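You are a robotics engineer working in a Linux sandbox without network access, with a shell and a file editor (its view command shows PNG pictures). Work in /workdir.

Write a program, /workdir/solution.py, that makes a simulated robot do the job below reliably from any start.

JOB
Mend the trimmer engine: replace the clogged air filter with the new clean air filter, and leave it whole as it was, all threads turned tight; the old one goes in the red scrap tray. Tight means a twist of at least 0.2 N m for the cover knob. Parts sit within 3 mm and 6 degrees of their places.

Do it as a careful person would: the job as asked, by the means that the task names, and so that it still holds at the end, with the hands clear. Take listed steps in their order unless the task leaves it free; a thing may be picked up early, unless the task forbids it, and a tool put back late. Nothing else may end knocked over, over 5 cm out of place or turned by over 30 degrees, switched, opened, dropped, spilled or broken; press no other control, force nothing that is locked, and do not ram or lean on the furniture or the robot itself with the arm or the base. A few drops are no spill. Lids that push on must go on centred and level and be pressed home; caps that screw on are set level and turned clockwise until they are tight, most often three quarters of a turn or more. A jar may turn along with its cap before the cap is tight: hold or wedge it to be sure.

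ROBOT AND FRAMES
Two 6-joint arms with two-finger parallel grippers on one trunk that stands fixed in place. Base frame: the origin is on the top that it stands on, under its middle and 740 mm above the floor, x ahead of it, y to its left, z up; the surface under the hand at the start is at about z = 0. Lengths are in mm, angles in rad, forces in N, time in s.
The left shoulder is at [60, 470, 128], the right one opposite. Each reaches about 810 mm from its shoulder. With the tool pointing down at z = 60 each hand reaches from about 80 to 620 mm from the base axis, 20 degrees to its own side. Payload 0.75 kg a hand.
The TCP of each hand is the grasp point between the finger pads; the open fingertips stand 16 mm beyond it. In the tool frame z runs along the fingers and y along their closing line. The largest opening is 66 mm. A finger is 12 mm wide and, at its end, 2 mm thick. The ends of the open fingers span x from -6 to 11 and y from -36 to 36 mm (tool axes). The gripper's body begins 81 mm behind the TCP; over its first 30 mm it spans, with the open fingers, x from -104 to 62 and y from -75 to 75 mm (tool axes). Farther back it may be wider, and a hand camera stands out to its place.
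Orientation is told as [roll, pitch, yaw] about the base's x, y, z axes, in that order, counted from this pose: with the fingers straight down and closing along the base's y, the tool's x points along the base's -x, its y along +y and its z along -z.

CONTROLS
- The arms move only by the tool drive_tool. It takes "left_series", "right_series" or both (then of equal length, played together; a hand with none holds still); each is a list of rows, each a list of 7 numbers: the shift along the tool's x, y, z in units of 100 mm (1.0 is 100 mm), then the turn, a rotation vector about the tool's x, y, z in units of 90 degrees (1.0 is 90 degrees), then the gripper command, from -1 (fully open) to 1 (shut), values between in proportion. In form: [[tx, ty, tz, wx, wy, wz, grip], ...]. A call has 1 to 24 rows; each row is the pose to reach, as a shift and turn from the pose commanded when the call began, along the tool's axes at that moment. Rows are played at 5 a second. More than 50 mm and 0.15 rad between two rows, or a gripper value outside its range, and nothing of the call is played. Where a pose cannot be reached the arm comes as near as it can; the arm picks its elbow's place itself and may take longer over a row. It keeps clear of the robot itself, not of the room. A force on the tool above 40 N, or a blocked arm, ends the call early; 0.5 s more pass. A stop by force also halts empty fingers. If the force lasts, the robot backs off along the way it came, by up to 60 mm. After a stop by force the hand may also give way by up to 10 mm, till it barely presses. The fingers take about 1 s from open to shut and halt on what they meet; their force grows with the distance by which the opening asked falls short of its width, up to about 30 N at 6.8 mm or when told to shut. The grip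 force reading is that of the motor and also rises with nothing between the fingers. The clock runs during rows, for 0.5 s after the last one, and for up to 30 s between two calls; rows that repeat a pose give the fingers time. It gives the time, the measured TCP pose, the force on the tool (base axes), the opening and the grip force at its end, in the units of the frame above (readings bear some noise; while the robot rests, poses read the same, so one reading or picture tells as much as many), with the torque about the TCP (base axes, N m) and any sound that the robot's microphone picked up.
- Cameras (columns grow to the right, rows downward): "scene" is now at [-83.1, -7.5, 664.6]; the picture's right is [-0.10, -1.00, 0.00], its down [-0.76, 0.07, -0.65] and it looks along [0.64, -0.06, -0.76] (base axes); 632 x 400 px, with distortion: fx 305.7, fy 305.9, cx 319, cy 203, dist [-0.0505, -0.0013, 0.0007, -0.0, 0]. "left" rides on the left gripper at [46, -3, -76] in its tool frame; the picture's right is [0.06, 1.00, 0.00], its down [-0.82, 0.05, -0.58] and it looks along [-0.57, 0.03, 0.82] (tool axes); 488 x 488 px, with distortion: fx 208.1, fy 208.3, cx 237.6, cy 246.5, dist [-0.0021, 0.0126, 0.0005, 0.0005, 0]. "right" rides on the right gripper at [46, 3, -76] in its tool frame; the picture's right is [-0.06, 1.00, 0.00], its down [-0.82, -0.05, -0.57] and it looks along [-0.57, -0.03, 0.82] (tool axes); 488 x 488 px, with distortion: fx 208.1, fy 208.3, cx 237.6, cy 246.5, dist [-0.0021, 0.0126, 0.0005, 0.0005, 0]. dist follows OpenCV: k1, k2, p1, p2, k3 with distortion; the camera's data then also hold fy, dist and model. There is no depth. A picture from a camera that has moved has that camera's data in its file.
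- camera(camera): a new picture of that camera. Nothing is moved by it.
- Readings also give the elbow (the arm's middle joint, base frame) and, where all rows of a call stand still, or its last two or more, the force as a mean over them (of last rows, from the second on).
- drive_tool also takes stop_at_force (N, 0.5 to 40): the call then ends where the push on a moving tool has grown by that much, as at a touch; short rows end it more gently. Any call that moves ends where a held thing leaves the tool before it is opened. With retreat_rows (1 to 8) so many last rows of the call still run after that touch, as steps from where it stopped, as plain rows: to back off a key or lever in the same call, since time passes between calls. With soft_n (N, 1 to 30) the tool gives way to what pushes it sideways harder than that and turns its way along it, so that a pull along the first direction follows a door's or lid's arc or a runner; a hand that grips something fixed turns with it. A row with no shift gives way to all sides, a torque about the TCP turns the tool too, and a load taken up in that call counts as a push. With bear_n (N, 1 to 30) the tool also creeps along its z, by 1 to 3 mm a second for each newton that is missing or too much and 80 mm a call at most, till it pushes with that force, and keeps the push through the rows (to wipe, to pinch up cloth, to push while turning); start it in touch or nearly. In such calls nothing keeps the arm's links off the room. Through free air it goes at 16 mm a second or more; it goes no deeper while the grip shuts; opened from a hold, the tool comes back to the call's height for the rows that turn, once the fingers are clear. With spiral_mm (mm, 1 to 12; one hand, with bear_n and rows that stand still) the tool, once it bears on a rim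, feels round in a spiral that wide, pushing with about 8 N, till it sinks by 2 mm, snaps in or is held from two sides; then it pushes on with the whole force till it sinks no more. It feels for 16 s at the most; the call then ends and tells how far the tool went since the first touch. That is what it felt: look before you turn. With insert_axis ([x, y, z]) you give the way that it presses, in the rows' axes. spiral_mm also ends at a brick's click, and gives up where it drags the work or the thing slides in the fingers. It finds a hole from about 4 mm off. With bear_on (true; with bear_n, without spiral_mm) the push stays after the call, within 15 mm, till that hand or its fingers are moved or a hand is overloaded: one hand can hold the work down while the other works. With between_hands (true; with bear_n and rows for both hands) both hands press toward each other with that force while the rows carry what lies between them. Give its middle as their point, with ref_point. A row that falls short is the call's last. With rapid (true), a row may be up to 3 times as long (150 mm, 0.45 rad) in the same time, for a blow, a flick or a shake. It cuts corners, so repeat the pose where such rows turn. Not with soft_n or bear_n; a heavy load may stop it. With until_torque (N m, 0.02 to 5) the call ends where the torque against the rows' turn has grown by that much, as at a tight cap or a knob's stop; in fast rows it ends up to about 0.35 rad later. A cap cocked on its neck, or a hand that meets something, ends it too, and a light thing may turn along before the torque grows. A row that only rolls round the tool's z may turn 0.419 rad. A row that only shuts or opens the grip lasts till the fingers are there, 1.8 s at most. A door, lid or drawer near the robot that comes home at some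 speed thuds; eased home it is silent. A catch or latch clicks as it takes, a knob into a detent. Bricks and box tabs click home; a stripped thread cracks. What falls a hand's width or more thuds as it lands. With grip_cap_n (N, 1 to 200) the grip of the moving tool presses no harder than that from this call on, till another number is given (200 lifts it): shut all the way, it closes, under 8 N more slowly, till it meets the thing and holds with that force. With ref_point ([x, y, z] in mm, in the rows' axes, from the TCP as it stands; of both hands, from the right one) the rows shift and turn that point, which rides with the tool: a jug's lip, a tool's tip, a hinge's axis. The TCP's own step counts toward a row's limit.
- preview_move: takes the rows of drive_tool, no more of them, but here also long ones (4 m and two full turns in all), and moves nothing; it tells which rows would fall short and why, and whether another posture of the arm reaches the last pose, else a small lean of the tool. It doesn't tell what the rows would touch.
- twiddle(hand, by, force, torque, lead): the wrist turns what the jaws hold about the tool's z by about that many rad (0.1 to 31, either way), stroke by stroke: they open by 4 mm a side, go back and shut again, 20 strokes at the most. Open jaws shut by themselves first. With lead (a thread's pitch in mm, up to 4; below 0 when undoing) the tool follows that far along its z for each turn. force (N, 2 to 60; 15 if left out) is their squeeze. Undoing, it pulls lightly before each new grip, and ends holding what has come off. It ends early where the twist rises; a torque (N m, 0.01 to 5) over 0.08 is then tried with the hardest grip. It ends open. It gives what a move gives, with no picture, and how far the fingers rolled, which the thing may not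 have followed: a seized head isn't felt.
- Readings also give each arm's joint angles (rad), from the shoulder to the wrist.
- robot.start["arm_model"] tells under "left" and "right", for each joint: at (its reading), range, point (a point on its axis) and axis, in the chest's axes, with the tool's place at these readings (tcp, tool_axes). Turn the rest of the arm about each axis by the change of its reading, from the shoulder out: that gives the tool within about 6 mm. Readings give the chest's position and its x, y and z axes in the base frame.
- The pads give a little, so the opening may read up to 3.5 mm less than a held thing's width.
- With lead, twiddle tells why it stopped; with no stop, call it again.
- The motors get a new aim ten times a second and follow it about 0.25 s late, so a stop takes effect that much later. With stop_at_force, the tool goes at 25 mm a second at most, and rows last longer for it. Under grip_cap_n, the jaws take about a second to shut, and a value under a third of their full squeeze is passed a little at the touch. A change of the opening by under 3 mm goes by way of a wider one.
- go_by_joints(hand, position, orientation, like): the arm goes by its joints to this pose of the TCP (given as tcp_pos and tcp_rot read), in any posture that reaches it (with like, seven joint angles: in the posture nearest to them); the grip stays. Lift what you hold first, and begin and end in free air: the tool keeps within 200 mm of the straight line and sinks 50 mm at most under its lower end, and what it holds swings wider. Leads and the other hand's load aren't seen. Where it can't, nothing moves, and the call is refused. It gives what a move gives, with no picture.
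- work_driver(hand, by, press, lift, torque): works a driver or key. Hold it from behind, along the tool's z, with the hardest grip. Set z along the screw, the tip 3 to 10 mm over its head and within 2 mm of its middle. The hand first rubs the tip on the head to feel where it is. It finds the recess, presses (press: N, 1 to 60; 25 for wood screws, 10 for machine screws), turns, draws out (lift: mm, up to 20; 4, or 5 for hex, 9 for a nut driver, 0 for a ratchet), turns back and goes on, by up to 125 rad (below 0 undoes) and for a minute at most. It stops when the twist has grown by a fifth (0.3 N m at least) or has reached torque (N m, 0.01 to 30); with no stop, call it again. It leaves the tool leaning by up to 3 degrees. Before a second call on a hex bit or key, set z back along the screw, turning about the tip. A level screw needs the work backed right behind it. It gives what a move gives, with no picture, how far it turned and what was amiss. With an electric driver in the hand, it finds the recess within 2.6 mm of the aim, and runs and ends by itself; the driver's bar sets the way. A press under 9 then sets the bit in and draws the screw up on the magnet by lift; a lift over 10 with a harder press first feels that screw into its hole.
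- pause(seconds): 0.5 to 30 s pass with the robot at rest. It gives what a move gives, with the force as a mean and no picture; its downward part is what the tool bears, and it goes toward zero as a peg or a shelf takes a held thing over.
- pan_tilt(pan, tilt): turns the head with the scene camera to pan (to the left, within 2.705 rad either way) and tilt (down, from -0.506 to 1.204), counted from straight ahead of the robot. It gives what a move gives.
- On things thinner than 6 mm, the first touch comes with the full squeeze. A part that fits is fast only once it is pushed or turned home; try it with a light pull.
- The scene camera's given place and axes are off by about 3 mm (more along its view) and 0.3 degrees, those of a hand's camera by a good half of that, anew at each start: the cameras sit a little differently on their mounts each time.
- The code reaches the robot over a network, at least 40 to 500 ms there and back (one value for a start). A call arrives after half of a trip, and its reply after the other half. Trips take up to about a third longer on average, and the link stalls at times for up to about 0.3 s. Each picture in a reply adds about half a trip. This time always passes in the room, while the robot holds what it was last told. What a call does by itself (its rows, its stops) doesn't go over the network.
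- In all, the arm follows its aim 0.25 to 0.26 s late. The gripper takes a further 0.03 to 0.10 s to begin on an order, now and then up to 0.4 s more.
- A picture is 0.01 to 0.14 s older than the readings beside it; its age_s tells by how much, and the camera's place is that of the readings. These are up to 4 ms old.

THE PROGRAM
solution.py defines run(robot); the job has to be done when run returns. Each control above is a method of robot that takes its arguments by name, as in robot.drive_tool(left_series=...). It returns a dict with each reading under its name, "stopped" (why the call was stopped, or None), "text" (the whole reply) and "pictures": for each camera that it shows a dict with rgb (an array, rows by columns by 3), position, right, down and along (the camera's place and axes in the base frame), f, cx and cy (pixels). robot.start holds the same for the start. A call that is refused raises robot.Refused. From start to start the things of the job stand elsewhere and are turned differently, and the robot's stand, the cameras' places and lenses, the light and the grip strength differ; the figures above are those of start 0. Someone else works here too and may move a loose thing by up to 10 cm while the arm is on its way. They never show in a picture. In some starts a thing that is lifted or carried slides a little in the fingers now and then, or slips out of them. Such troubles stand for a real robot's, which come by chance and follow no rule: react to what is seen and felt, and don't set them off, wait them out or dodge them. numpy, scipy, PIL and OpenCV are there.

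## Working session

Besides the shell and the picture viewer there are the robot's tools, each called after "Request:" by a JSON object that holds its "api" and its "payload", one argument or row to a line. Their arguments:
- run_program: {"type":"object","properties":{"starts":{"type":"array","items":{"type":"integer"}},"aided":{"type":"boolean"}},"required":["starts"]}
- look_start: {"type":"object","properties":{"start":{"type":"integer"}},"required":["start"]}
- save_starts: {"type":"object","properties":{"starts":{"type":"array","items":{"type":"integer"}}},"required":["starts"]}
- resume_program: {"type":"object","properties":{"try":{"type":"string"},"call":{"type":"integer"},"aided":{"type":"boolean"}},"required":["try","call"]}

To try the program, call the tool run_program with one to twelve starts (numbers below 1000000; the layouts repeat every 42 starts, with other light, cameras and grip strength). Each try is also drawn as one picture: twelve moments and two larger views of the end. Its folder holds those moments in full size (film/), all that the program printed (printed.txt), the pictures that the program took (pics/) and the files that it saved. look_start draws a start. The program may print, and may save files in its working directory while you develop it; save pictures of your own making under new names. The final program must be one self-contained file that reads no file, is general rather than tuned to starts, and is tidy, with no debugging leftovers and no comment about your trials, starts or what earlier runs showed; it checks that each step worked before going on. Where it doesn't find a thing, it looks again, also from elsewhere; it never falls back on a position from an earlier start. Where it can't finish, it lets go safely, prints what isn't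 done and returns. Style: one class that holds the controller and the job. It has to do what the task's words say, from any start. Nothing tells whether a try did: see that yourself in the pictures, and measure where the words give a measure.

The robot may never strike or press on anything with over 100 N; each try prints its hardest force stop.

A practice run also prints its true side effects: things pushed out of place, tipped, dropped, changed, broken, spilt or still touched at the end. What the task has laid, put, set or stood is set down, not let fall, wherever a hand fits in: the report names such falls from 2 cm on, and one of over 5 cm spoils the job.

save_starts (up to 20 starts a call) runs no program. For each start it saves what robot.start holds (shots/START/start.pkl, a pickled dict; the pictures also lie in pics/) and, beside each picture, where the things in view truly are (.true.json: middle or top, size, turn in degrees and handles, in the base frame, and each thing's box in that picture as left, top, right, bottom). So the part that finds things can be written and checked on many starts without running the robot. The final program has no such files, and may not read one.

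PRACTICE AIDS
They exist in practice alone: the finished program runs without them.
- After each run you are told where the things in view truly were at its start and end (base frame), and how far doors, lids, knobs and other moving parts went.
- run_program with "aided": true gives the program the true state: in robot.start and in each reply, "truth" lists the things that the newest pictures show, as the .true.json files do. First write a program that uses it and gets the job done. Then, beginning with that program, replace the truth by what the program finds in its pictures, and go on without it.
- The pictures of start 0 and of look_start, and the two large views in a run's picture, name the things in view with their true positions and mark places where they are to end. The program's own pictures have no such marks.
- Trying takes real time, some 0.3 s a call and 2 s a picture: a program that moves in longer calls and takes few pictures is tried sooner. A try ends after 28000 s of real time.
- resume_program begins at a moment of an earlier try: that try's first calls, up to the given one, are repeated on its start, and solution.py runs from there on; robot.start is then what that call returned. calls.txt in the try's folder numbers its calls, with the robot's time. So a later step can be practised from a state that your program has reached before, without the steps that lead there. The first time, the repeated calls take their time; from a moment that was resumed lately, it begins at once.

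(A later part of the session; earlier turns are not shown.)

```bash
cd /workdir; cat src/b_vision.py
```

```text
# Pictures

Fit = namedtuple("Fit", "frame support count information")


def camera_pose(picture):
    axes = np.array([picture["right"], picture["down"], picture["along"]], float).T
    return pose(Rotation.from_matrix(axes).as_matrix(), picture["position"])


def project(picture, points):
    """The pixels of points that are given in the camera's frame."""
    depth = np.maximum(points[..., 2], 1.0)
    x, y = points[..., 0] / depth, points[..., 1] / depth
    k1, k2, p1, p2, k3 = picture["dist"]
    r2 = np.minimum(x * x + y * y, 3.0)
    gain = 1 + r2 * (k1 + r2 * (k2 + r2 * k3))
    u = x * gain + 2 * p1 * x * y + p2 * (r2 + 2 * x * x)
    v = y * gain + p1 * (r2 + 2 * y * y) + 2 * p2 * x * y
    return np.stack([picture["cx"] + picture["f"] * u, picture["cy"] + picture["fy"] * v], -1)


def shadow(picture, frame, boxes, margin=0.0):
    """A mask of the pixels that boxes cover; frame is their pose in the camera's."""
    mask = np.zeros(picture["rgb"].shape[:2], np.uint8)
    for low, high in boxes:
        corners = carry(frame, lattice(low - margin, high + margin, 60))
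        corners = corners[corners[:, 2] > 10]
        if len(corners) > 2:
            cv2.fillConvexPoly(mask, cv2.convexHull(project(picture, corners).astype(np.int32)), 1)
    return mask


def finger_mask(picture, mount, opening):
    """A mask of what a hand's camera sees of the hand itself."""
    mask = np.zeros(picture["rgb"].shape[:2], np.uint8)
    mask[-26:] = 1
    for side in (-1, 1):
        y = side * (opening / 2 + np.array([-1.5, -2, 20]))
        front, back, beside = project(picture, carry(inverse(mount), np.c_[(10, -3, 10), y, (17, 17, 17)]))
        out = (beside - front) / np.linalg.norm(beside - front)
        down = side * np.array([-out[1], out[0]])
        corners = [front, back, back + 300 * down + 75 * out, back + 300 * down + 400 * out,
                   front + 55 * down + 400 * out]
        cv2.fillPoly(mask, [np.int32(corners)], 1)
    return mask


def outline(edges, eye):
    """Where edges lie as seen from this eye: their points, their tangents, and which of them show."""
    points, a, b, radius, kind = edges[:, :3], edges[:, 3:6], edges[:, 6:9], edges[:, 9:10], edges[:, 10]
    tangent = np.cross(a, b)
    view = eye - points
    view -= tangent * np.sum(view * tangent, 1, keepdims=True)
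    distance = np.linalg.norm(view, axis=1, keepdims=True)
    view /= distance
    normal = np.cross(tangent, view)
    normal *= np.where(np.sum(normal * (a + b), 1, keepdims=True) < 0, -1, 1)
    sine = np.minimum(radius / distance, 0.9)
    normal = normal * np.sqrt(1 - sine ** 2) + view * sine
    facing_a, facing_b = np.sum(view * a, 1), np.sum(view * b, 1)
    shows = (np.sum(normal * a, 1) >= 0) & (np.sum(normal * b, 1) >= 0)
    shows |= (kind == CREASE) & (np.minimum(facing_a, facing_b) > 0.12)
    return points + radius * normal, tangent, np.where(kind >= MARK, facing_a > 0.1, shows)


def hidden(points, eye, solids):
    """Which points lie behind one of these boxes."""
    way = eye - points
    way = np.where(np.abs(way) < 1e-9, 1e-9, way)
    a, b = (solids[:, None, 0] + 0.05 - points) / way, (solids[:, None, 1] - 0.05 - points) / way
    enter, leave = np.minimum(a, b).max(2), np.maximum(a, b).min(2)
    return ((enter < leave) & (leave > 1e-3) & (enter < 1)).any(0)


def sight(picture, model, frame, mask=None):
    """The visible edge samples of a shape: their kinds, points, pixels and normals in the picture."""
    eye = inverse(frame)[:3, 3]
    points, tangent, shows = outline(model.edges, eye)
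    seen = carry(frame, points)
    pixels = project(picture, seen)
    height, width = picture["rgb"].shape[:2]
    index = np.flatnonzero(shows & (seen[:, 2] > 20) & (pixels > 3).all(1) & (pixels < (width - 4, height - 4)).all(1))
    if mask is not None:
        index = index[mask[pixels[index, 1].astype(int), pixels[index, 0].astype(int)] == 0]
    index = index[~hidden(points[index], eye, model.solids)]
    along = project(picture, carry(frame, points[index] + 0.5 * tangent[index])) - pixels[index]
    length = np.linalg.norm(along, axis=1, keepdims=True) + 1e-9
    keep = length[:, 0] * seen[index, 2] > 0.12 * picture["f"]
    index = index[keep]
    return model.edges[index, 10], points[index], pixels[index], (along[:, ::-1] * (-1, 1) / length)[keep]


def pixel_slopes(picture, frame, points):
    """How the pixels of these points move with each element of a twist of the frame."""
    moves = np.concatenate([np.eye(3)[:, None] + 0 * points, np.cross(np.eye(3)[:, None], points) / 100])
    slopes = project(picture, carry(frame, points + 0.1 * moves)) - project(picture, carry(frame, points))
    return slopes * np.repeat([10, 1000], 3)[:, None, None]


def steps_across(image, kinds, pixels, normals, reach):
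    """Offsets and strengths of the four clearest colour steps, or bright crests, along each normal."""
    span = np.arange(-reach - 1, reach + 1.01, 0.5)
    profile = 0
    for shift in (-1.5, 0, 1.5):
        at = ((pixels + shift * normals[:, ::-1] * (-1, 1))[:, None] + span[:, None] * normals[:, None])
        profile = profile + cv2.remap(image, at.astype(np.float32), None, cv2.INTER_CUBIC,
                                      borderMode=cv2.BORDER_REPLICATE) / 3
    light = np.pad(profile.mean(2), ((0, 0), (2, 2)), "edge")
    crest = 1.5 * np.maximum(light[:, 3:-3] - (light[:, :-6] + light[:, 6:]) / 2, 0)
    signal = np.where(kinds[:, None] == CREST, crest, np.linalg.norm(profile[:, 2:] - profile[:, :-2], axis=2))
    before, here, after = signal[:, :-2], signal[:, 1:-1], signal[:, 2:]
    strongest = cv2.dilate(signal, np.ones((1, 11), np.uint8))[:, 1:-1]
    peaks = np.where((here >= before) & (here > after) & (here > 0.5 * strongest), here, 0)
    offsets = span[2:-2] + 0.25 * (before - after) / np.minimum(before - 2 * here + after, -1e-6)
    best = np.argsort(-peaks, 1)[:, :4]
    return np.take_along_axis(offsets, best, 1), np.take_along_axis(peaks, best, 1)


def fit_edges(picture, model, prior, spread, mask=None, start=np.zeros(6), widths=(3, 2, 1.3, 0.9, 0.7)):
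    """Lays a shape's edges onto the picture.

    prior is its expected pose in the camera's frame and spread the covariance of a twist from
    there. The fit's support is the share of the edge samples that found their edge.
    """
    image, stiffness, twist = picture["rgb"].astype(np.float32), np.linalg.inv(spread), start
    for width in widths:
        kinds, points, pixels, normals = sight(picture, model, prior @ nudge(twist), mask)
        if len(points) < 10:
            return Fit(prior, 0.0, 0, np.zeros((6, 6)))
        offsets, strengths = steps_across(image, kinds, pixels, normals, int(2 * width + 2))
        slopes = np.sum(pixel_slopes(picture, prior @ nudge(twist), points) * normals, 2).T
        clear = strengths ** 2 / (strengths ** 2 + 10.0 ** 2)
        change = np.zeros(6)
        for _ in range(4):
            weights = clear * np.exp(-(offsets - (slopes @ change)[:, None]) ** 2 / (2 * width ** 2))
            weights /= (weights.sum(1, keepdims=True) + 0.15) * (2 * width) ** 2
            information = slopes.T @ (slopes * weights.sum(1)[:, None])
            change = np.linalg.solve(information + stiffness, slopes.T @ (weights * offsets).sum(1) - stiffness @ twist)
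        twist = twist + change
    support = (clear * np.exp(-(offsets - (slopes @ change)[:, None]) ** 2 / 2)).max(1).mean()
    return Fit(prior @ nudge(twist), support, len(points), information)


def grain(picture, blur, mask=None):
    """The run of the edges near each pixel, as a complex number at twice their normal's angle."""
    image = cv2.GaussianBlur(picture["rgb"].astype(np.float32), (0, 0), 0.7)
    gx, gy = cv2.Sobel(image, -1, 1, 0, scale=0.25), cv2.Sobel(image, -1, 0, 1, scale=0.25)
    xx, yy, xy = (gx * gx).sum(2), (gy * gy).sum(2), (gx * gy).sum(2)
    field = np.dstack([xx - yy, 2 * xy]) / (xx + yy + 14.0 ** 2)[..., None]
    if mask is not None:
        field[mask > 0] = 0
    field = cv2.GaussianBlur(field, (0, 0), blur)
    field = field[..., 0] + 1j * field[..., 1]
    field /= np.abs(field) + 1.0 / blur
    field[[0, -1]] = field[:, [0, -1]] = 0
    return field


def agreement(picture, field, model, frame, twists):
    """How well a shape's edges run with the picture's, for small twists from a pose."""
    _, points, pixels, normals = sight(picture, model, frame)
    if len(points) < 10:
        return np.zeros(len(twists))
    pick = np.linspace(0, len(points) - 1, min(200, len(points))).astype(int)
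    slopes = pixel_slopes(picture, frame, points[pick]).reshape(6, -1)
    at = (twists @ slopes + pixels[pick].ravel() + 0.5).astype(np.int32)
    columns, rows = at[:, 0::2].clip(0, field.shape[1] - 1), at[:, 1::2].clip(0, field.shape[0] - 1)
    return (field[rows, columns] @ (normals[pick, 0] - 1j * normals[pick, 1]) ** 2).real / (len(pick) + 10)


def track(picture, model, prior, spread, mask=None):
    """Like fit_edges, for a pose that may be many pixels off."""
    chance, root = np.random.default_rng(0), np.linalg.cholesky(spread)
    draws = 1.3 * chance.normal(size=(3000, 6))
    for blur, scatter in ((5, 0.5), (3, 0.3), (2, 0.15), (1.5, 0)):
        scores = agreement(picture, grain(picture, blur, mask), model, prior, draws @ root.T)
        draws = np.repeat(draws[np.argsort(0.002 * (draws ** 2).sum(1) - scores)[:50]], 40, 0)
        draws += scatter * chance.normal(size=draws.shape)
    starts = [np.zeros(6), *draws[:1200:400] @ root.T]
    fits = [fit_edges(picture, model, prior, spread, mask, start) for start in starts]
    return max(fits, key=lambda fit: fit.support - 0.002 * strain(prior, fit.frame, spread))


def match(picture, part, prior, spread, mask):
    """Like track, for a part whose lobes or pleats may lie in several ways."""
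    rough = twist_of(inverse(prior) @ track(picture, part.shape, prior, spread, mask).frame)
    fits = [fit_edges(picture, guise, prior, spread, mask, rough + np.r_[shift * EY, 0, 0, 0], (1.5, 1, 0.7))
            for guise, shift in part.guises]
    return max(fits, key=lambda fit: fit.support - 0.002 * strain(prior, fit.frame, spread))


def strain(prior, frame, spread):
    """The squared distance of a pose from the expected one, in standard deviations."""
    twist = twist_of(inverse(prior) @ frame)
    return twist @ np.linalg.solve(spread, twist)


def scan(picture, camera, model, centre, extent, yaws, mask=None, keep=4):
    """The likeliest upright poses of a shape with its origin in a level rectangle."""
    field, to_camera, found = grain(picture, 2.0, mask), inverse(camera), []
    counts = np.ceil(np.divide(extent, carry(to_camera, centre)[2].clip(200) / 10)).astype(int)
    tile = np.divide(extent, counts)
    for i, j in product(*[np.arange(1 - count, count, 2) for count in counts]):
        middle = centre + np.r_[tile * (i, j), 0]
        step = 3.5 * carry(to_camera, middle)[2] / picture["f"]
        if step > 0.8:
            shifts = lattice((*-tile, 0), (*tile, 0), step)
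            for yaw in yaws:
                twists = np.c_[shifts @ turn(yaw * EZ), 0 * shifts]
                scores = agreement(picture, field, model, to_camera @ upright(*middle, yaw), twists)
                found.append((scores.max(), upright(*middle + shifts[np.argmax(scores)], yaw)))
    chosen = []
    for _, frame in sorted(found, key=lambda item: -item[0]):
        if len(chosen) < keep and all(np.linalg.norm(frame[:3, 3] - other[:3, 3]) > 10 for other in chosen):
            chosen.append(frame)
    return chosen


def spot_fits(picture, camera, model, centre, extent, yaws, mask=None, keep=4):
    """The fits of a shape at the likeliest of its upright poses, best first."""
    spread = variances(12, 12, 3, 0.006, 0.006, 0.15)
    fits = [fit_edges(picture, model, inverse(camera) @ frame, spread, mask)
            for frame in scan(picture, camera, model, np.array(centre, float), extent, yaws, mask, keep)]
    return sorted(fits, key=lambda fit: -fit.support)


def colours(picture, frame, points, mask=None):
    """The colours at points of a frame that is given in the camera's, and which of them are in sight."""
    seen = carry(frame, points)
    at = project(picture, seen).astype(np.float32).reshape(len(points), -1, 2)
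    clear = np.ones(picture["rgb"].shape[:2], np.uint8) if mask is None else 1 - mask
    known = (cv2.remap(clear, at, None, cv2.INTER_NEAREST) > 0).reshape(seen.shape[:-1]) & (seen[..., 2] > 30)
    return cv2.remap(picture["rgb"], at, None, cv2.INTER_LINEAR).reshape(seen.shape).astype(np.float32), known


def tint(picture, frame, half, mask=None):
    """The middling shares of red, green and blue on a level rectangle round a frame's origin."""
    values, known = colours(picture, frame, lattice((-half[0], -half[1], 0), (*half, 0), max(half) / 8), mask)
    if not known.any():
        return np.ones(3) / 3
    return np.median((values[known] + 3) / (values[known] + 3).sum(1, keepdims=True), 0)


def filter_places(picture, camera, mask):
    """Places that look like the clean filter from afar, a dark dot on a pale block: (score, pose), best first."""
    xs, ys = np.arange(60, 620, 1.5), np.arange(-520, 520, 1.5)
    points = np.stack(np.meshgrid(xs, ys, [24.0], indexing="ij"), -1)[:, :, 0]
    view, known = colours(picture, inverse(camera), points, mask)
    light, colour = cv2.GaussianBlur(np.log(view.mean(2) + 10), (0, 0), 2.3), cv2.GaussianBlur(view, (0, 0), 6)
    around = [np.roll(light, (round(10 * np.cos(a)), round(10 * np.sin(a))), (0, 1)) for a in np.arange(8) * np.pi / 4]
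    dot = np.where(known & (np.ptp(colour, axis=2) < 0.33 * (colour.max(2) + 10)), np.sort(around, 0)[1] - light, 0)
    peaks = np.argwhere((dot == cv2.dilate(dot, np.ones((13, 13)))) & (dot > 0.08))
    field, shifts, places = grain(picture, 1.3, mask), lattice((-3, -3, 0), (3, 3, 0), 3), []
    for i, j in peaks[np.argsort(-dot[tuple(peaks.T)])][:80]:
        frames = [inverse(camera) @ upright(xs[i], ys[j], 24, yaw) for yaw in np.arange(16) * np.pi / 16]
        scores = [agreement(picture, field, FAR_FILTER, frame, np.c_[shifts, 0 * shifts]).max() for frame in frames]
        fit = fit_edges(picture, FAR_FILTER, frames[np.argmax(scores)], variances(3, 3, 2, 0.01, 0.01, 0.1), mask,
                        widths=(1.5, 1, 0.7))
        places.append((max(scores) + fit.support / 2, camera @ fit.frame))
    return sorted(places, key=lambda place: -place[0])
```

```bash
cd /workdir; cat src/c_arm.py; cat src/z_debug.py
```

```text
# Arms

JOINTS = [0, 1, 3, 4, 5, 6]
DOWN = pose(np.diag([-1.0, 1.0, -1.0]))
WRIST, SPAN, REACH, SWIVEL = 200.0, 605.8, 600.0, 2.7
Chain = namedtuple("Chain", "zero points axes tool")


def chain_of(model, chest):
    axes = np.array(model["axis"])[JOINTS]
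    tool = pose(Rotation.from_matrix(np.transpose(model["tool_axes"])).as_matrix(), np.add(model["tcp"], chest))
    return Chain(np.array(model["at"])[JOINTS], np.array(model["point"])[JOINTS] + chest,
                 axes / np.linalg.norm(axes, axis=1, keepdims=True), tool)


def forward(chain, angles):
    """The tool's pose at these joint angles, and the twist of each joint in the base frame."""
    frame, points, axes = np.eye(4), [], []
    for point, axis, angle in zip(chain.points, chain.axes, angles - chain.zero):
        points.append(carry(frame, point))
        axes.append(frame[:3, :3] @ axis)
        rotation = turn(angle * axis)
        frame = frame @ pose(rotation, point - rotation @ point)
    return frame @ chain.tool, np.hstack([np.cross(points, axes), axes]).T


def solve(chain, goal, angles):
    """The joint angles near the given ones that bring the tool to a pose."""
    weights = np.repeat([1.0, 200.0], 3)
    for _ in range(12):
        tool, twists = forward(chain, angles)
        error = weights * twist_of(inverse(tool) @ goal)
        if np.abs(error).max() < 0.01:
            break
        slopes = weights[:, None] * (twist_map(inverse(tool)) @ twists)
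        angles = angles + np.linalg.solve(slopes.T @ slopes + 25 * np.eye(6), slopes.T @ error).clip(-0.3, 0.3)
    return angles


def friction(chain, tool):
    """The middle and the half width of the band in which each joint's command may lead it before it moves."""
    reach = np.linalg.norm(tool[:2, 3] - chain.points[1, :2])
    return (np.array([0, 6.9 - 0.03 * reach, -2, 0, 0, 0]) / 1000,
            np.array([2.3, 3 + 0.026 * reach, 10, 4.2, 5, 4.2]) / 1000)


def wrist_of(tools, shoulder):
    return tools[..., :3, 3] - WRIST * tools[..., :3, 2] - shoulder


def swivel_of(tools, shoulder):
    """About how far the last joint is turned from the middle of its range."""
    wrist = wrist_of(tools, shoulder)
    return wrapped(heading(tools @ DOWN) - np.arctan2(wrist[..., 1], wrist[..., 0]))


def forearm_of(wrist):
    """The direction from the elbow to a wrist that is given from the shoulder."""
    level = np.linalg.norm(wrist[:, :2], axis=1, keepdims=True)
    slope = np.arctan2(wrist[:, 2:], level) - np.arccos(np.minimum(np.hypot(level, wrist[:, 2:]) / SPAN, 1))
    return np.c_[np.cos(slope) * wrist[:, :2] / level, np.sin(slope)]


def overbent(tools, shoulder):
    """Which tool poses bend the wrist too far, or too little to steer it."""
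    bend = np.arccos(np.sum(forearm_of(wrist_of(tools, shoulder)) * tools[:, :3, 2], 1))
    return (bend > 2.1) | (bend < 0.3)


def within_reach(tools, shoulder, lift):
    """Which tool poses the arm reaches, also when they are raised by lift."""
    lifted = upright(z=lift) @ tools
    return ((np.linalg.norm(wrist_of(lifted, shoulder), axis=1) < REACH) & ~overbent(lifted, shoulder)
            & ~overbent(tools, shoulder) & (np.abs(swivel_of(tools, shoulder)) <= SWIVEL))


def raised(tools, height, shoulder):
    """Tool poses lifted by a height, and drawn in toward the shoulder where they are out of reach."""
    tools = upright(z=height) @ tools
    wrist, out = wrist_of(tools, shoulder), tools[..., :2, 3] - shoulder[:2]
    out /= np.linalg.norm(out, axis=-1, keepdims=True)
    ahead = np.sum(wrist[..., :2] * out, -1)
    excess = ahead - np.sqrt(np.maximum(REACH ** 2 - np.sum(wrist ** 2, -1) + ahead ** 2, 0))
    tools[..., :2, 3] -= np.maximum(excess, 0)[..., None] * out
    return tools


def gaps(points, obstacles):
    """For each set of points, its distance from the nearest of the obstacles: (frame, boxes)."""
    nearest = np.full(len(points), np.inf)
    for frame, boxes in obstacles:
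        local = carry(inverse(frame), points).astype(np.float32)
        for low, high in boxes.astype(np.float32):
            outside = np.maximum(np.maximum(low - local, local - high), 0)
            nearest = np.minimum(nearest, np.einsum("ijk,ijk->ij", outside, outside).min(1))
    return np.sqrt(nearest)


def clearance(tools, shoulder, obstacles, body=HAND):
    """How far the hand and the forearm keep from the obstacles at each of the tool's poses."""
    wrist = wrist_of(tools, shoulder)
    forearm = shoulder + wrist[:, None] - np.arange(0, 301, 30)[:, None] * forearm_of(wrist)[:, None]
    hand = body @ tools[:, :3, :3].transpose(0, 2, 1) + tools[:, None, :3, 3]
    return np.minimum(gaps(hand, obstacles), gaps(forearm, obstacles) - 40)


def straight(start, goal, step, angle=0.1):
    """Poses along the straight way from start to goal, without start."""
    twist = twist_of(inverse(start) @ goal)
    count = int(max(np.linalg.norm(twist[:3]) / step, np.linalg.norm(twist[3:]) / angle)) + 1
    return [start @ nudge(twist * (i + 1) / count) for i in range(count)]


def route(start, goal, shoulder, cruise, erect):
    """Poses that rise from start to a cruising height, swing round the shoulder and sink to goal.

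    With erect, the tool swings without its lean.
    """
    corners, tools = [], []
    for tool, floor, lean in ((start, 0, 1), (start, cruise, 1 - erect), (goal, cruise, 1 - erect), (goal, 0, 1)):
        (x, y), level = tool[:2, 3] - shoulder[:2], tool @ DOWN
        tilt = lean * twist_of(upright(yaw=-heading(level)) @ level)[3:5]
        bearing = np.arctan2(y, x)
        corners.append(np.r_[bearing, np.hypot(x, y), max(tool[2, 3], floor),
                             bearing + wrapped(heading(level) - bearing), tilt])
    for a, b in zip(corners, corners[1:]):
        length = np.linalg.norm((b - a)[:3] * (max(a[1], b[1]), 1, 1))
        count = int(np.ceil(max(length / 30, np.linalg.norm((b - a)[3:]) / 0.12)))
        for bearing, radius, height, yaw, roll, pitch in np.linspace(a, b, count + 1)[1:]:
            x, y = shoulder[:2] + radius * np.array([np.cos(bearing), np.sin(bearing)])
            tools.append(upright(x, y, height, yaw) @ pose(turn((roll, pitch, 0))) @ DOWN)
    return raised(np.array(tools or [goal]), 0, shoulder)


def grasp(part, lean=0.0, roll=0.0, shift=0.0):
    """The tool's pose in a part's frame when it grips it.

    The tool leans about the line on which the fingers close, rolls across that line, and is shifted along the part.
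    """
    height = part.hold - 12 + 5 * abs(lean) + 0.3 * part.width * abs(roll)
    return pose(turn(roll * EY) @ turn(lean * EX), (0, shift, height)) @ upright(z=12, yaw=np.pi / 2) @ DOWN


def bulk_of(part):
    return np.array([((-part.half[0], -part.half[1], -part.height), (*part.half, 0))], float)


import pickle, time, traceback
np.set_printoptions(precision=1, suppress=True, linewidth=200)


class Debug(Mechanic):
    VERBOSE = 1

    def __init__(self, robot):
        self.snaps = {}
        self.n, self.log, self.traces, self.truth, self.depth = 0, [], [], {}, 0
        super().__init__(robot)

    def call(self, control, **arguments):
        out = super().call(control, **arguments)
        self.n += 1
        self.log.append((self.n, control, arguments, {k: v for k, v in out.items() if k not in ("pictures", "arm_model")}))
        if control == "camera":
            self.truth = {t["name"]: t for t in out.get("truth", [])}
        extra = [l for l in out["text"].split("\n") if l and not l.startswith(("right", "chest", "head", "left", "time", "truth"))]
        if control != "camera" and (extra or out["stopped"]):
            print("    !", self.n, [e[:130] for e in extra] or out["stopped"][:130])
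        return out

    def drive(self, side, tools, **options):
        stopped = super().drive(side, tools, **options)
        if self.VERBOSE:
            e = self.frame(side)[:3, 3] - tools[-1][:3, 3]
            a = np.degrees(twist_of(inverse(tools[-1]) @ self.frame(side))[3:])
            r = self.readings
            print(f"    d{self.n} t{r['time']:.0f} {side[0]} to", tools[-1][:3, 3].round(0), "err", e, a, "F", r[side + "_wrist_force"], "w", r[side + "_width"], "n", len(tools), "STOP" if stopped else "")
        return stopped

    def spin(self, stroke, yaw, *a, **options):
        side, angle = stroke.side, yaw - self.knob_yaw(stroke)
        stopped = super().spin(stroke, yaw, *a, **options)
        r = self.readings
        print(f"    s{self.n} t{r['time']:.0f} spin {angle:.2f} F", r[side + "_wrist_force"], "M", r[side + "_moment"], "w", r[side + "_width"], "j6", r[side + "_joint angles"][6], "z %.1f" % self.frame(side)[2, 3], "STOP" if stopped else "")
        return stopped

    def trace(self, side, name, picture, mask, prior, spread, fit):
        model = self.engine_model() if name == "engine" else None
        self.traces.append(dict(n=self.n, side=side, name=name, mask=np.packbits(mask), prior=prior, spread=spread, fit=tuple(fit), model=model and tuple(model), owner=self.owner.get(name)))
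        t = twist_of(inverse(prior) @ fit.frame)
        print(f"    p{self.n} {name}/{self.owner.get(name, '')} sup {fit.support:.2f} n {fit.count} strain {strain(prior, fit.frame, spread):.0f}", t[:3], np.degrees(t[3:]))

    def look(self, side, *names):
        seen = super().look(side, *names)
        out = []
        for name in seen:
            if name in PARTS and self.owner[name] != "table":
                f = inverse(self.frame("engine")) @ self.frame(name)
                if np.hypot(*f[:2, 3]) < 15:
                    out += [name, f[:3, 3] - PARTS[name].seat * EZ, np.degrees(twist_of(upright(yaw=-heading(f)) @ f)[3:5]), "yaw %.1f" % np.degrees(heading(f))]
                if self.owner[name] in SIDES:
                    w = self.within[name]
                    out += ["inhand", w[:3, 3], np.degrees(w[:2, 2])]
        for key, t in self.truth.items():
            for name, tag in (("knob", "cover knob"), ("cover", "filter cover"), ("old", "clogged air filter"), ("new", "clean air filter")):
                if key == tag and name in seen:
                    out += ["T", name, t["centre"], t["yaw"], t.get("tilt"), "est", carry(self.frame(name), (0, 0, -PARTS[name].height / 2))]
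            if key == "trimmer engine" and "engine" in seen:
                out += ["TE", t["centre"][:2], t["yaw"]]
        if out:
            print("      =", *out)
        return seen


def _announce(method):
    def wrapper(self, *a, **k):
        print(f"[{method.__name__} {' '.join(x for x in a if isinstance(x, str))}] n={self.n} t={self.readings['time']:.0f}")
        t0 = time.process_time()
        out = method(self, *a, **k)
        if method.__name__ in ("plan", "best_stroke", "sweep_"):
            print("   ->", [(x if not isinstance(x, np.ndarray) else (x[:3, 3].round().tolist(), round(np.degrees(heading(x))), x[:2, 2].round(2).tolist())) for x in out], "%.1fs" % (time.process_time() - t0))
        return out
    return wrapper


for _name in "survey visit visit_stud plan best_stroke reach_for lift_off set_down thread_on search draw_back torque_up".split():
    setattr(Debug, _name, _announce(getattr(Mechanic, _name)))


RESUME = None


def _attempt(self, title, method, *arguments):
    self.snaps[self.n] = pickle.dumps({**{k: v for k, v in self.__dict__.items() if k not in ("robot", "log", "traces", "snaps", "readings")}, "chain": {k: tuple(v) for k, v in self.chain.items()}})
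    print(f"STEP {title} at n={self.n} t={self.readings['time']:.0f} cpu={time.process_time():.0f} wall={time.time() - T0:.0f}")
    return Mechanic.attempt(self, title, method, *arguments)


Debug.attempt, T0 = _attempt, time.time()


def run(robot):
    if RESUME:
        import base64, zlib
        m = Debug.__new__(Debug)
        m.__dict__.update(pickle.loads(zlib.decompress(base64.b64decode(RESUME))), robot=robot, readings=robot.start, log=[], traces=[], snaps={})
        m.__dict__.update({"mapped": True, "tight": False, "checked": False, **m.__dict__})
        m.chain = {k: Chain(*v) for k, v in m.chain.items()}
        m.scenery = [(f, TRAY_BULK if len(b) == 1 else LEAFLET_BULK) for f, b in m.scenery]
    else:
        m = Debug(robot)
    try:
        m.mend()
    finally:
        print("END t", m.readings["time"], "calls", m.n, "offsets", (1000 * m.state[:6]).round(), m.state[6:9], (1000 * m.state[9:15]).round(), m.state[15:18])
        pickle.dump(dict(log=m.log, traces=m.traces, mount=m.mount, snaps=m.snaps), open("log.pkl", "wb"))
```

```bash
cd /workdir; sed -n 1,420p src/d_job.py
```

```text
# The job

SIDES = ("left", "right")
SLOTS = {"left": slice(0, 9), "right": slice(9, 18),
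         **{name: slice(18 + 4 * i, 22 + 4 * i) for i, name in enumerate(["engine", "tray", *PARTS])}}
LEANS = (0.0, 0.2, -0.2, 0.35, -0.35, 0.5, -0.5)
LOOKOUTS = (("right", (380, -60)), ("left", (380, 120)), ("left", (330, 330)), ("right", (330, -280)),
            ("left", (140, 150)), ("right", (140, -150)))
OPEN = 66.0
TRAY_FLOOR = 4.0
THREAD = 6.3
TIGHT = 0.3

# A hand's hold on the knob, and the knob's yaws on the engine between which that hand can turn it.
Stroke = namedtuple("Stroke", "side hold low high")


class Mechanic:
    """Drives the robot through the job.

    The state holds each arm's joint offsets and shift, and the place and yaw of each thing that
    stands on the table. A part's owner is the table, the engine, a hand, or None while it is
    lost; within holds its pose in the engine's or the tool's frame, or its tilt on the table.
    A step that fails raises RuntimeError, and the next one is chosen from where things then are.
    """

    def __init__(self, robot):
        self.robot, self.readings = robot, robot.start
        self.chain = {side: chain_of(robot.start["arm_model"][side], robot.start["chest position"]) for side in SIDES}
        self.shoulder = {side: self.chain[side].points[1] for side in SIDES}
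        self.angles = {side: self.read_angles(side) for side in SIDES}
        self.slack = {side: np.zeros(6) for side in SIDES}
        self.opening = {side: OPEN for side in SIDES}
        self.resting = {side: False for side in SIDES}
        self.mount, self.scenery = {}, []
        self.state = np.zeros(42)
        self.spread = variances(*2 * [0.02, 0.02, 0.02, 0.06, 0.05, 0.06, 2, 2, 2], *24 * [1])
        self.owner = {"knob": "engine", "cover": "engine", "old": "engine", "new": "table"}
        self.within = {name: upright(z=part.seat) for name, part in PARTS.items()}
        self.lose("new", upright(z=-1))
        self.mapped = self.tight = self.checked = False

    # Where things are

    def read_angles(self, side):
        tool = pose(Rotation.from_euler("xyz", self.readings[side + "_tcp_rot"]).as_matrix(),
                    self.readings[side + "_tcp_pos"]) @ DOWN
        return solve(self.chain[side], tool, np.array(self.readings[side + "_joint angles"])[JOINTS])

    def frame(self, name):
        """The best estimate of the pose of a tool or a thing."""
        if self.owner.get(name) in ("engine", *SIDES):
            return self.frame(self.owner[name]) @ self.within[name]
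        values = self.state[SLOTS[name]]
        if name in SIDES:
            return upright(*values[6:]) @ forward(self.chain[name], self.angles[name] + values[:6])[0]
        return upright(*values) @ self.within.get(name, np.eye(4))

    def suppose(self, name, frame, level=6.0, height=1.5, yaw=0.05):
        """Starts the estimate of a thing that stands on the table afresh."""
        slot = SLOTS[name]
        self.state[slot] = *frame[:3, 3], heading(frame)
        self.spread[slot] = self.spread[:, slot] = 0
        self.spread[slot, slot] = variances(level, level, height, yaw)
        if name in PARTS:
            self.owner[name], self.within[name] = "table", inverse(upright(*self.state[slot])) @ frame

    def doubt(self, name, level, yaw):
        """Allows for a thing having been shifted."""
        self.spread[SLOTS[name], SLOTS[name]] += variances(level, level, 0, yaw)

    def hand_over(self, name, owner):
        self.within[name] = inverse(self.frame(owner)) @ self.frame(name)
        self.owner[name] = owner

    def lose(self, name, last):
        self.suppose(name, last)
        self.owner[name] = None

    def held(self, side):
        return next((name for name in PARTS if self.owner[name] == side), None)

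    def on_stud(self, frame):
        return np.linalg.norm((frame - self.frame("engine"))[:2, 3]) < 20

    def seated(self, name):
        part, frame = PARTS[name], self.within[name]
        return (self.owner[name] == "engine" and np.linalg.norm(frame[:3, 3] - part.seat * EZ) < 2.5
                and np.hypot(*frame[:2, 2]) < 0.06 and abs(wrapped(heading(frame), part.period)) < 0.08)

    def scrapped(self):
        corners = carry(inverse(self.frame("tray")) @ self.frame("old"), lattice(*bulk_of(PARTS["old"])[0], 100))
        return self.owner["old"] == "table" and np.abs(corners[:, :2]).max() < 67

    def engine_model(self):
        """The engine with the parts that are on it; only the cover lends it edges."""
        stack = [name for name in PARTS if self.owner[name] == "engine"]
        shapes = [Shape(PARTS[name].shape.edges[:None if name == "cover" else 0], PARTS[name].shape.solids)
                  for name in stack]
        return assembly([ENGINE, *shapes], [np.eye(4), *[self.within[name] for name in stack]])

    def obstacles(self, *without):
        things = [(np.eye(4), ROBOT_BULK), *self.scenery]
        things += [(self.frame(name), bulk) for name, bulk in (("engine", ENGINE_BULK), ("tray", TRAY_BULK))
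                   if name not in without]
        return things + [(self.frame(name), bulk_of(part)) for name, part in PARTS.items()
                         if self.owner[name] in ("table", "engine") and not {name, self.owner[name]} & set(without)]

    # Moving

    def call(self, control, **arguments):
        reply = getattr(self.robot, control)(**arguments)
        if "left_tcp_pos" in reply:
            self.readings = reply
            for side in SIDES:
                angles = self.read_angles(side)
                change, joints = angles - self.angles[side], np.arange(6) + SLOTS[side].start
                self.spread[joints, joints] += 0.003 ** 2 * np.minimum(np.abs(change), 1.5)
                self.angles[side], self.slack[side] = angles, self.slack[side] - change
        return reply

    def play(self, side, twists, loaded=False, **options):
        """Plays twists from the commanded pose, and tells whether the call was stopped.

        The slack is how far each joint's command leads its reading. Unless the hand is loaded,
        that is no more than the joint's friction makes it.
        """
        grip = 1 - 2 * self.opening[side] / OPEN
        rows = [[float(value) for value in (*twist[:3] / 100, *twist[3:] / (np.pi / 2), grip)] for twist in twists]
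        stopped = self.call("drive_tool", **{side + "_series": rows}, **options)["stopped"]
        if stopped:
            self.slack[side] = np.zeros(6)
        elif not loaded:
            middle, half = friction(self.chain[side], self.frame(side))
            self.slack[side] = self.slack[side].clip(middle - 1.2 * half, middle + 1.2 * half)
        name = self.held(side)
        if name and self.opening[side] == 0 and not self.grips(side, name):
            self.lose(name, self.frame(name))
            raise RuntimeError(f"the {PARTS[name].label} has left the fingers")
        return bool(stopped)

    def drive(self, side, tools, **options):
        """Takes the tool through poses, leading each joint by its friction; tells whether it was stopped."""
        chain, (offsets, shift) = self.chain[side], np.split(self.state[SLOTS[side]], [6])
        angles = anchor = self.angles[side]
        middle, half = friction(chain, self.frame(side))
        lead, path = (self.slack[side] - middle) / half, [(forward(chain, angles + self.slack[side])[0], None)]
        for tool in tools:
            angles = solve(chain, upright(*-shift) @ tool, angles + offsets) - offsets
            way = np.sign(angles - anchor) * (np.abs(angles - anchor) > 0.0007)
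            anchor = np.where(way != 0, angles, anchor)
            lead = np.where((way != 0) & (way * lead < 0.5), 0.85 * way, lead)
            middle, half = friction(chain, tool)
            command = angles + middle + lead * half
            path += [(step, command) for step in straight(path[-1][0], forward(chain, command)[0], 45, 0.14)]
        self.resting[side] = False
        for first in range(0, len(path) - 1, 20):
            (start, _), *rows = path[first:first + 21]
            self.slack[side] = rows[-1][1] - self.angles[side]
            if self.play(side, [twist_of(inverse(start) @ step) for step, _ in rows], **options):
                return True
        return False

    def move(self, side, goal, step=20.0, **options):
        return self.drive(side, straight(self.frame(side), goal, step), **options)

    def rise(self, side, height, step=10.0, **options):
        return self.move(side, raised(self.frame(side), height, self.shoulder[side]), step, **options)

    def swing(self, side, goal):
        """Goes to a pose in free air, by the route that keeps best clear of things."""
        name, body, shoulder = self.held(side), HAND, self.shoulder[side]
        if name:
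            body = np.vstack([body, carry(self.within[name], lattice(*bulk_of(PARTS[name])[0]))])
        obstacles = self.obstacles() if self.scenery else []
        routes = [route(self.frame(side), goal, shoulder, cruise, erect)
                  for cruise in (0, 90, 140, 200, 250, 280) for erect in (0, 1)]
        costs = [np.sum(20 + np.maximum(40 - clearance(tools, shoulder, obstacles, body), 0) ** 2
                        + 300 * overbent(tools, shoulder)) for tools in routes]
        if self.drive(side, routes[np.argmin(costs)]):
            raise RuntimeError(f"the {side} arm was stopped on its way")

    def rest(self, side):
        if not self.resting[side]:
            self.swing(side, upright(260, 0.9 * self.shoulder[side][1], 310) @ DOWN)
            self.resting[side] = True

    def travel(self, side, goal):
        """Swings to a pose once the other arm is out of the way."""
        self.rest(SIDES[1 - SIDES.index(side)])
        self.swing(side, goal)

    def fingers(self, side, opening, squeeze=None):
        self.opening[side] = min(opening, OPEN)
        self.play(side, [np.zeros(6)], loaded=opening == 0, **({"grip_cap_n": squeeze} if squeeze else {}))

    def grips(self, side, name):
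        return abs(self.readings[side + "_width"] - PARTS[name].width) < 5

    # Seeing

    def calibrate(self, side):
        """Finds how a hand's camera sits, from the fingers in its pictures."""
        fits = []
        for reply in (self.robot.start, None):
            readings = reply or self.readings
            picture = (reply or self.call("camera", camera=side))["pictures"][side]
            tool = pose(Rotation.from_euler("xyz", readings[side + "_tcp_rot"]).as_matrix(), readings[side + "_tcp_pos"])
            prior = inverse(camera_pose(picture)) @ tool @ DOWN
            fits += [fit_edges(picture, fingers_shape(readings[side + "_width"]), prior,
                               variances(3, 3, 3, 0.003, 0.003, 0.003), None, np.r_[depth * prior[2, :3], 0, 0, 0],
                               (4, 3, 2, 1.3, 0.8)) for depth in range(-6, 7, 3)]
        self.mount[side] = inverse(max(fits, key=lambda fit: fit.support).frame)

    def snap(self, side):
        """A picture from a hand's camera, with the mask of its fingers."""
        picture = self.call("camera", camera=side)["pictures"][side]
        return picture, finger_mask(picture, self.mount[side], self.readings[side + "_width"])

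    def expect(self, side, name):
        """A standing thing's pose in a hand's camera, how that moves with the state, and its spread."""
        tool, thing = self.frame(side), self.frame(name)
        twists = forward(self.chain[side], self.angles[side] + self.state[SLOTS[side]][:6])[1]
        slopes = np.zeros((6, len(self.state)))
        slopes[:, SLOTS[side]] = -twist_map(inverse(thing)) @ np.c_[twists, np.eye(6)[:, :3]]
        slopes[:, SLOTS[name]] = np.kron(np.eye(2), thing[:3, :3].T)[:, [0, 1, 2, 5]]
        shake = twist_map(inverse(thing) @ tool)
        noise = shake @ variances(0.3, 0.3, 0.3, 0.002, 0.002, 0.002) @ shake.T
        noise += variances(0.15, 0.15, 0.15, *{"engine": 3 * [0.001], "knob": (0.02, 0.02, 0.1)}.get(name, 3 * [0.008]))
        return inverse(tool @ self.mount[side]) @ thing, slopes, slopes @ self.spread @ slopes.T + noise

    def observe(self, side, name, picture, mask):
        """Corrects the state by a standing thing in a hand's picture, and tells whether it was there."""
        prior, _, spread = self.expect(side, name)
        if name in PARTS:
            fit = match(picture, PARTS[name], prior, spread, mask)
        else:
            fit = track(picture, self.engine_model() if name == "engine" else TRAY, prior, spread, mask)
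        self.trace(side, name, picture, mask, prior, spread, fit)  # DBG
        if fit.support < (0.55 if name in PARTS else 0.45) or fit.count < 35 or strain(prior, fit.frame, spread) > 60:
            return False
        before = self.state.copy()
        for _ in range(3):
            prior, slopes, spread = self.expect(side, name)
            stiffness = np.linalg.inv(spread)
            gain = self.spread @ slopes.T @ stiffness
            self.state = before + gain @ (twist_of(inverse(prior) @ fit.frame) + slopes @ (self.state - before))
        self.spread -= gain @ (spread - np.linalg.inv(fit.information + stiffness)) @ gain.T
        self.spread = (self.spread + self.spread.T) / 2
        return True

    def inspect(self, side, name, picture, mask, spread):
        """Measures how a part sits in the hand or on the engine, and tells whether it was there."""
        camera = self.frame(side) @ self.mount[side]
        prior = inverse(camera) @ self.frame(name)
        fit = match(picture, PARTS[name], prior, spread, mask)
        self.trace(side, name, picture, mask, prior, spread, fit)  # DBG
        if fit.support < 0.5 or fit.count < 20:
            return False
        self.within[name] = inverse(self.frame(self.owner[name])) @ camera @ fit.frame
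        return True

    def look(self, side, *names):
        """Looks at what the hand holds, the engine and the named things; gives those that were seen."""
        picture, mask = self.snap(side)
        seen, held = set(), self.held(side)
        if held:
            if any(self.inspect(side, held, picture, mask, variances(*3 * [size], *3 * [size / 30])) for size in (1.5, 5)):
                seen.add(held)
            mask = mask | shadow(picture, inverse(self.mount[side]) @ self.within[held], bulk_of(PARTS[held]), 1.5)
        for name in dict.fromkeys(("engine", *names)):
            if self.owner.get(name) == "engine":
                if "engine" in seen and self.inspect(side, name, picture, mask, variances(1, 1, 3, 0.03, 0.03, 0.08)):
                    seen.add(name)
            elif self.observe(side, name, picture, mask):
                seen.add(name)
        return seen

    def overview(self, pan=0.0, tilt=1.0):
        """A picture of the table with the arms out of the way, and the camera's pose."""
        for side in SIDES:
            self.rest(side)
            if side not in self.mount:
                self.calibrate(side)
        self.call("pan_tilt", pan=pan, tilt=tilt)
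        picture = self.call("camera", camera="scene")["pictures"]["scene"]
        return picture, camera_pose(picture)

    def survey(self):
        """Finds the engine, the trays and the leaflet."""
        for pan, tilt in ((0, 1.0), (0.25, 1.15), (-0.25, 0.9)):
            picture, camera = self.overview(pan, tilt)
            model = self.engine_model()
            engines = spot_fits(picture, camera, Shape(model.edges[::2], model.solids), (280, 0, SEAT), (200, 280),
                                np.arange(36) * np.pi / 18)
            mask = shadow(picture, engines[0].frame, model.solids, 3)
            trays = [fit for fit in spot_fits(picture, camera, TRAY, (300, 0, 0), (220, 480), np.arange(12) * np.pi / 24,
                                              mask, 10) if fit.support > 0.55]
            tints = [tint(picture, fit.frame, (60, 60), mask) for fit in trays]
            red = [fit for fit, shares in zip(trays, tints) if shares[0] > 0.39 and shares[0] > 1.25 * shares[1]]
            if engines[0].support > 0.6 and red:
                break
        else:
            raise RuntimeError("the engine or the red tray isn't to be seen")
        for name, fit, height in (("engine", engines[0], SEAT), ("tray", red[0], 0)):
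            frame = camera @ fit.frame
            self.suppose(name, upright(*frame[:2, 3], height, heading(frame)), height=1.0)
        blue = [fit for fit, shares in zip(trays, tints) if shares[2] > shares[0]]
        leaflets = spot_fits(picture, camera, LEAFLET, (450, 0, 0), (150, 500), np.radians(np.arange(-125, -54, 5)), mask)
        self.scenery = [(camera @ fits[0].frame, bulk)
                        for fits, bulk in ((leaflets, LEAFLET_BULK), (blue, TRAY_BULK)) if fits]
        self.mapped = True

    def known_mask(self, picture, camera, *without):
        """A mask of the pixels that known things cover, other than the trays."""
        shadows = [shadow(picture, inverse(camera) @ frame, bulk) for frame, bulk in self.obstacles(*without)
                   if bulk is not TRAY_BULK]
        return np.max(shadows, 0)

    def floor(self, frame):
        """The height of what lies under a place: a tray's floor or the table."""
        inside = [np.abs((inverse(tray) @ frame)[:2, 3]).max() < 66 for tray, bulk in self.obstacles() if bulk is TRAY_BULK]
        return TRAY_FLOOR * any(inside)

    def visit(self, name, frame):
        """Looks closely at a place where a part may lie, flat or tilted, and tells whether it does."""
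        part = PARTS[name]
        frame = upright(*frame[:2, 3], self.floor(frame) + part.height, heading(frame))
        side = self.nearest(frame[:3, 3])
        self.travel(side, self.lookout(side, frame[:3, 3], 130))
        self.suppose(name, frame, 8, 1.5, 0.15)
        if name in self.look(side, name):
            return True
        (picture, mask), camera = self.snap(side), self.frame(side) @ self.mount[side]
        fits = [match(picture, part, inverse(camera) @ frame @ nudge(np.r_[0, 0, 4, tilt, 0]),
                      variances(8, 8, 4, 0.1, 0.1, 0.15), mask)
                for tilt in ((0.2, 0), (-0.2, 0), (0, 0.2), (0, -0.2))]
        fit = max(fits, key=lambda fit: fit.support)
        print("   tilted", [round(fit.support, 2) for fit in fits])  # DBG
        self.suppose(name, camera @ fit.frame, 3, 3, 0.05)
        return fit.support > 0.6 and self.observe(side, name, picture, mask)

    def visit_stud(self, name, frame):
        """Looks whether a part is on the stud, and tells so."""
        engine, part = self.frame("engine"), PARTS[name]
        side = self.nearest(engine[:3, 3])
        self.travel(side, self.lookout(side, engine[:3, 3], SEAT + STUD + 50))
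        self.owner[name] = "engine"
        self.within[name] = upright(z=part.seat + THREAD * (name == "knob"), yaw=heading(inverse(engine) @ frame))
        return name in self.look(side, name)

    def nearest(self, point):
        return min(SIDES, key=lambda side: np.linalg.norm(point - self.shoulder[side]))

    def lookout(self, side, point, height):
        """A pose of the tool, at least so high and clear of things, from which its camera sees a point."""
        shoulder = self.shoulder[side]
        bearing = np.arctan2(*(point - shoulder)[1::-1])
        tool = upright(*point[:2], 0, bearing) @ upright(x=-20) @ DOWN
        tools = np.array([raised(tool, z, shoulder) for z in np.linspace(height, 280, 6)])
        return tools[np.argmax(np.minimum(clearance(tools, shoulder, self.obstacles()), 50))]

    def view(self, side, point, height):
        """A picture of the table round a point from a hand's camera, that camera's pose, and the fingers' mask."""
        self.travel(side, self.lookout(side, np.r_[point, 0], height))
        picture, mask = self.snap(side)
        self.observe(side, "engine", picture, mask)
        return picture, self.frame(side) @ self.mount[side], mask

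    def places(self, name, last, picture, camera, mask, centre, extent):
        """Where a part seems to lie on the table, within a rectangle; the likeliest places come first."""
        part, mask = PARTS[name], mask | self.known_mask(picture, camera)
        if last[2, 3] < 0:
            places = filter_places(picture, camera, mask)
        else:
            yaws = heading(last) + (np.arange(-9, 9) * np.pi / 18 if name != "knob" else np.zeros(1))
            model = FAR_FILTER if part.shape is FILTER else part.shape
            fits = spot_fits(picture, camera, model, (*centre, part.height + 2), extent, yaws, mask, 8)
            places = [(fit.support * min(fit.count / 45, 1), camera @ fit.frame) for fit in fits]
            places += filter_places(picture, camera, mask)[:1] if name == "new" else []
            places.sort(key=lambda place: np.linalg.norm((place[1] - last)[:2, 3]) / 2000 - place[0])
        print("   places", [(round(score, 2), frame[:2, 3].round()) for score, frame in places[:4]])  # DBG
        return [frame for score, frame in places[:2] if score > 0.45]

    def search(self, name):
        """Looks for a part: where it was last, then all over the table from above and from each hand."""
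        last, table = self.frame(name), ((300, 0), (260, 440))
        views = [(lambda: (*self.overview(), 0), table)]
        views += [(lambda side=side, point=point: self.view(side, point, 260), table) for side, point in LOOKOUTS]
        if last[2, 3] > 0:
            views.insert(0, (lambda: self.view(self.nearest(last[:3, 3]), last[:2, 3], 200), (last[:2, 3], (130, 130))))
        try:
            if self.on_stud(last) and self.visit_stud(name, last):
                return
            for view, area in views:
                self.lose(name, last)
                if any(self.visit(name, frame) for frame in self.places(name, last, *view(), *area)):
                    return
            raise RuntimeError(f"the {PARTS[name].label} isn't to be seen")
        except RuntimeError:
            self.lose(name, last)
            raise

    # Planning

    def rooms(self, name, ways, frames):
        """For each way to hold a part and each pose of it, how well the hand fits there; below 0 it doesn't."""
        obstacles = [(frame, bulk) for frame, bulk in self.obstacles(name) if bulk is not TRAY_BULK]
        body, lift, heights = HAND, 40, (0, 60, 120, 170, 220)
        if self.on_stud(frames[0]):
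            body, lift, heights = PALM, STUD + PARTS[name].height - PARTS[name].seat + 8, (0, 60)
        scores = np.full((len(ways), len(frames)), -1.0)
        for row, (side, hold) in zip(scores, ways):
            tools, shoulder = frames @ hold, self.shoulder[side]
            index = np.flatnonzero(within_reach(tools, shoulder, lift))
            row[index] = 40
            for height in heights:
                if len(index):
```

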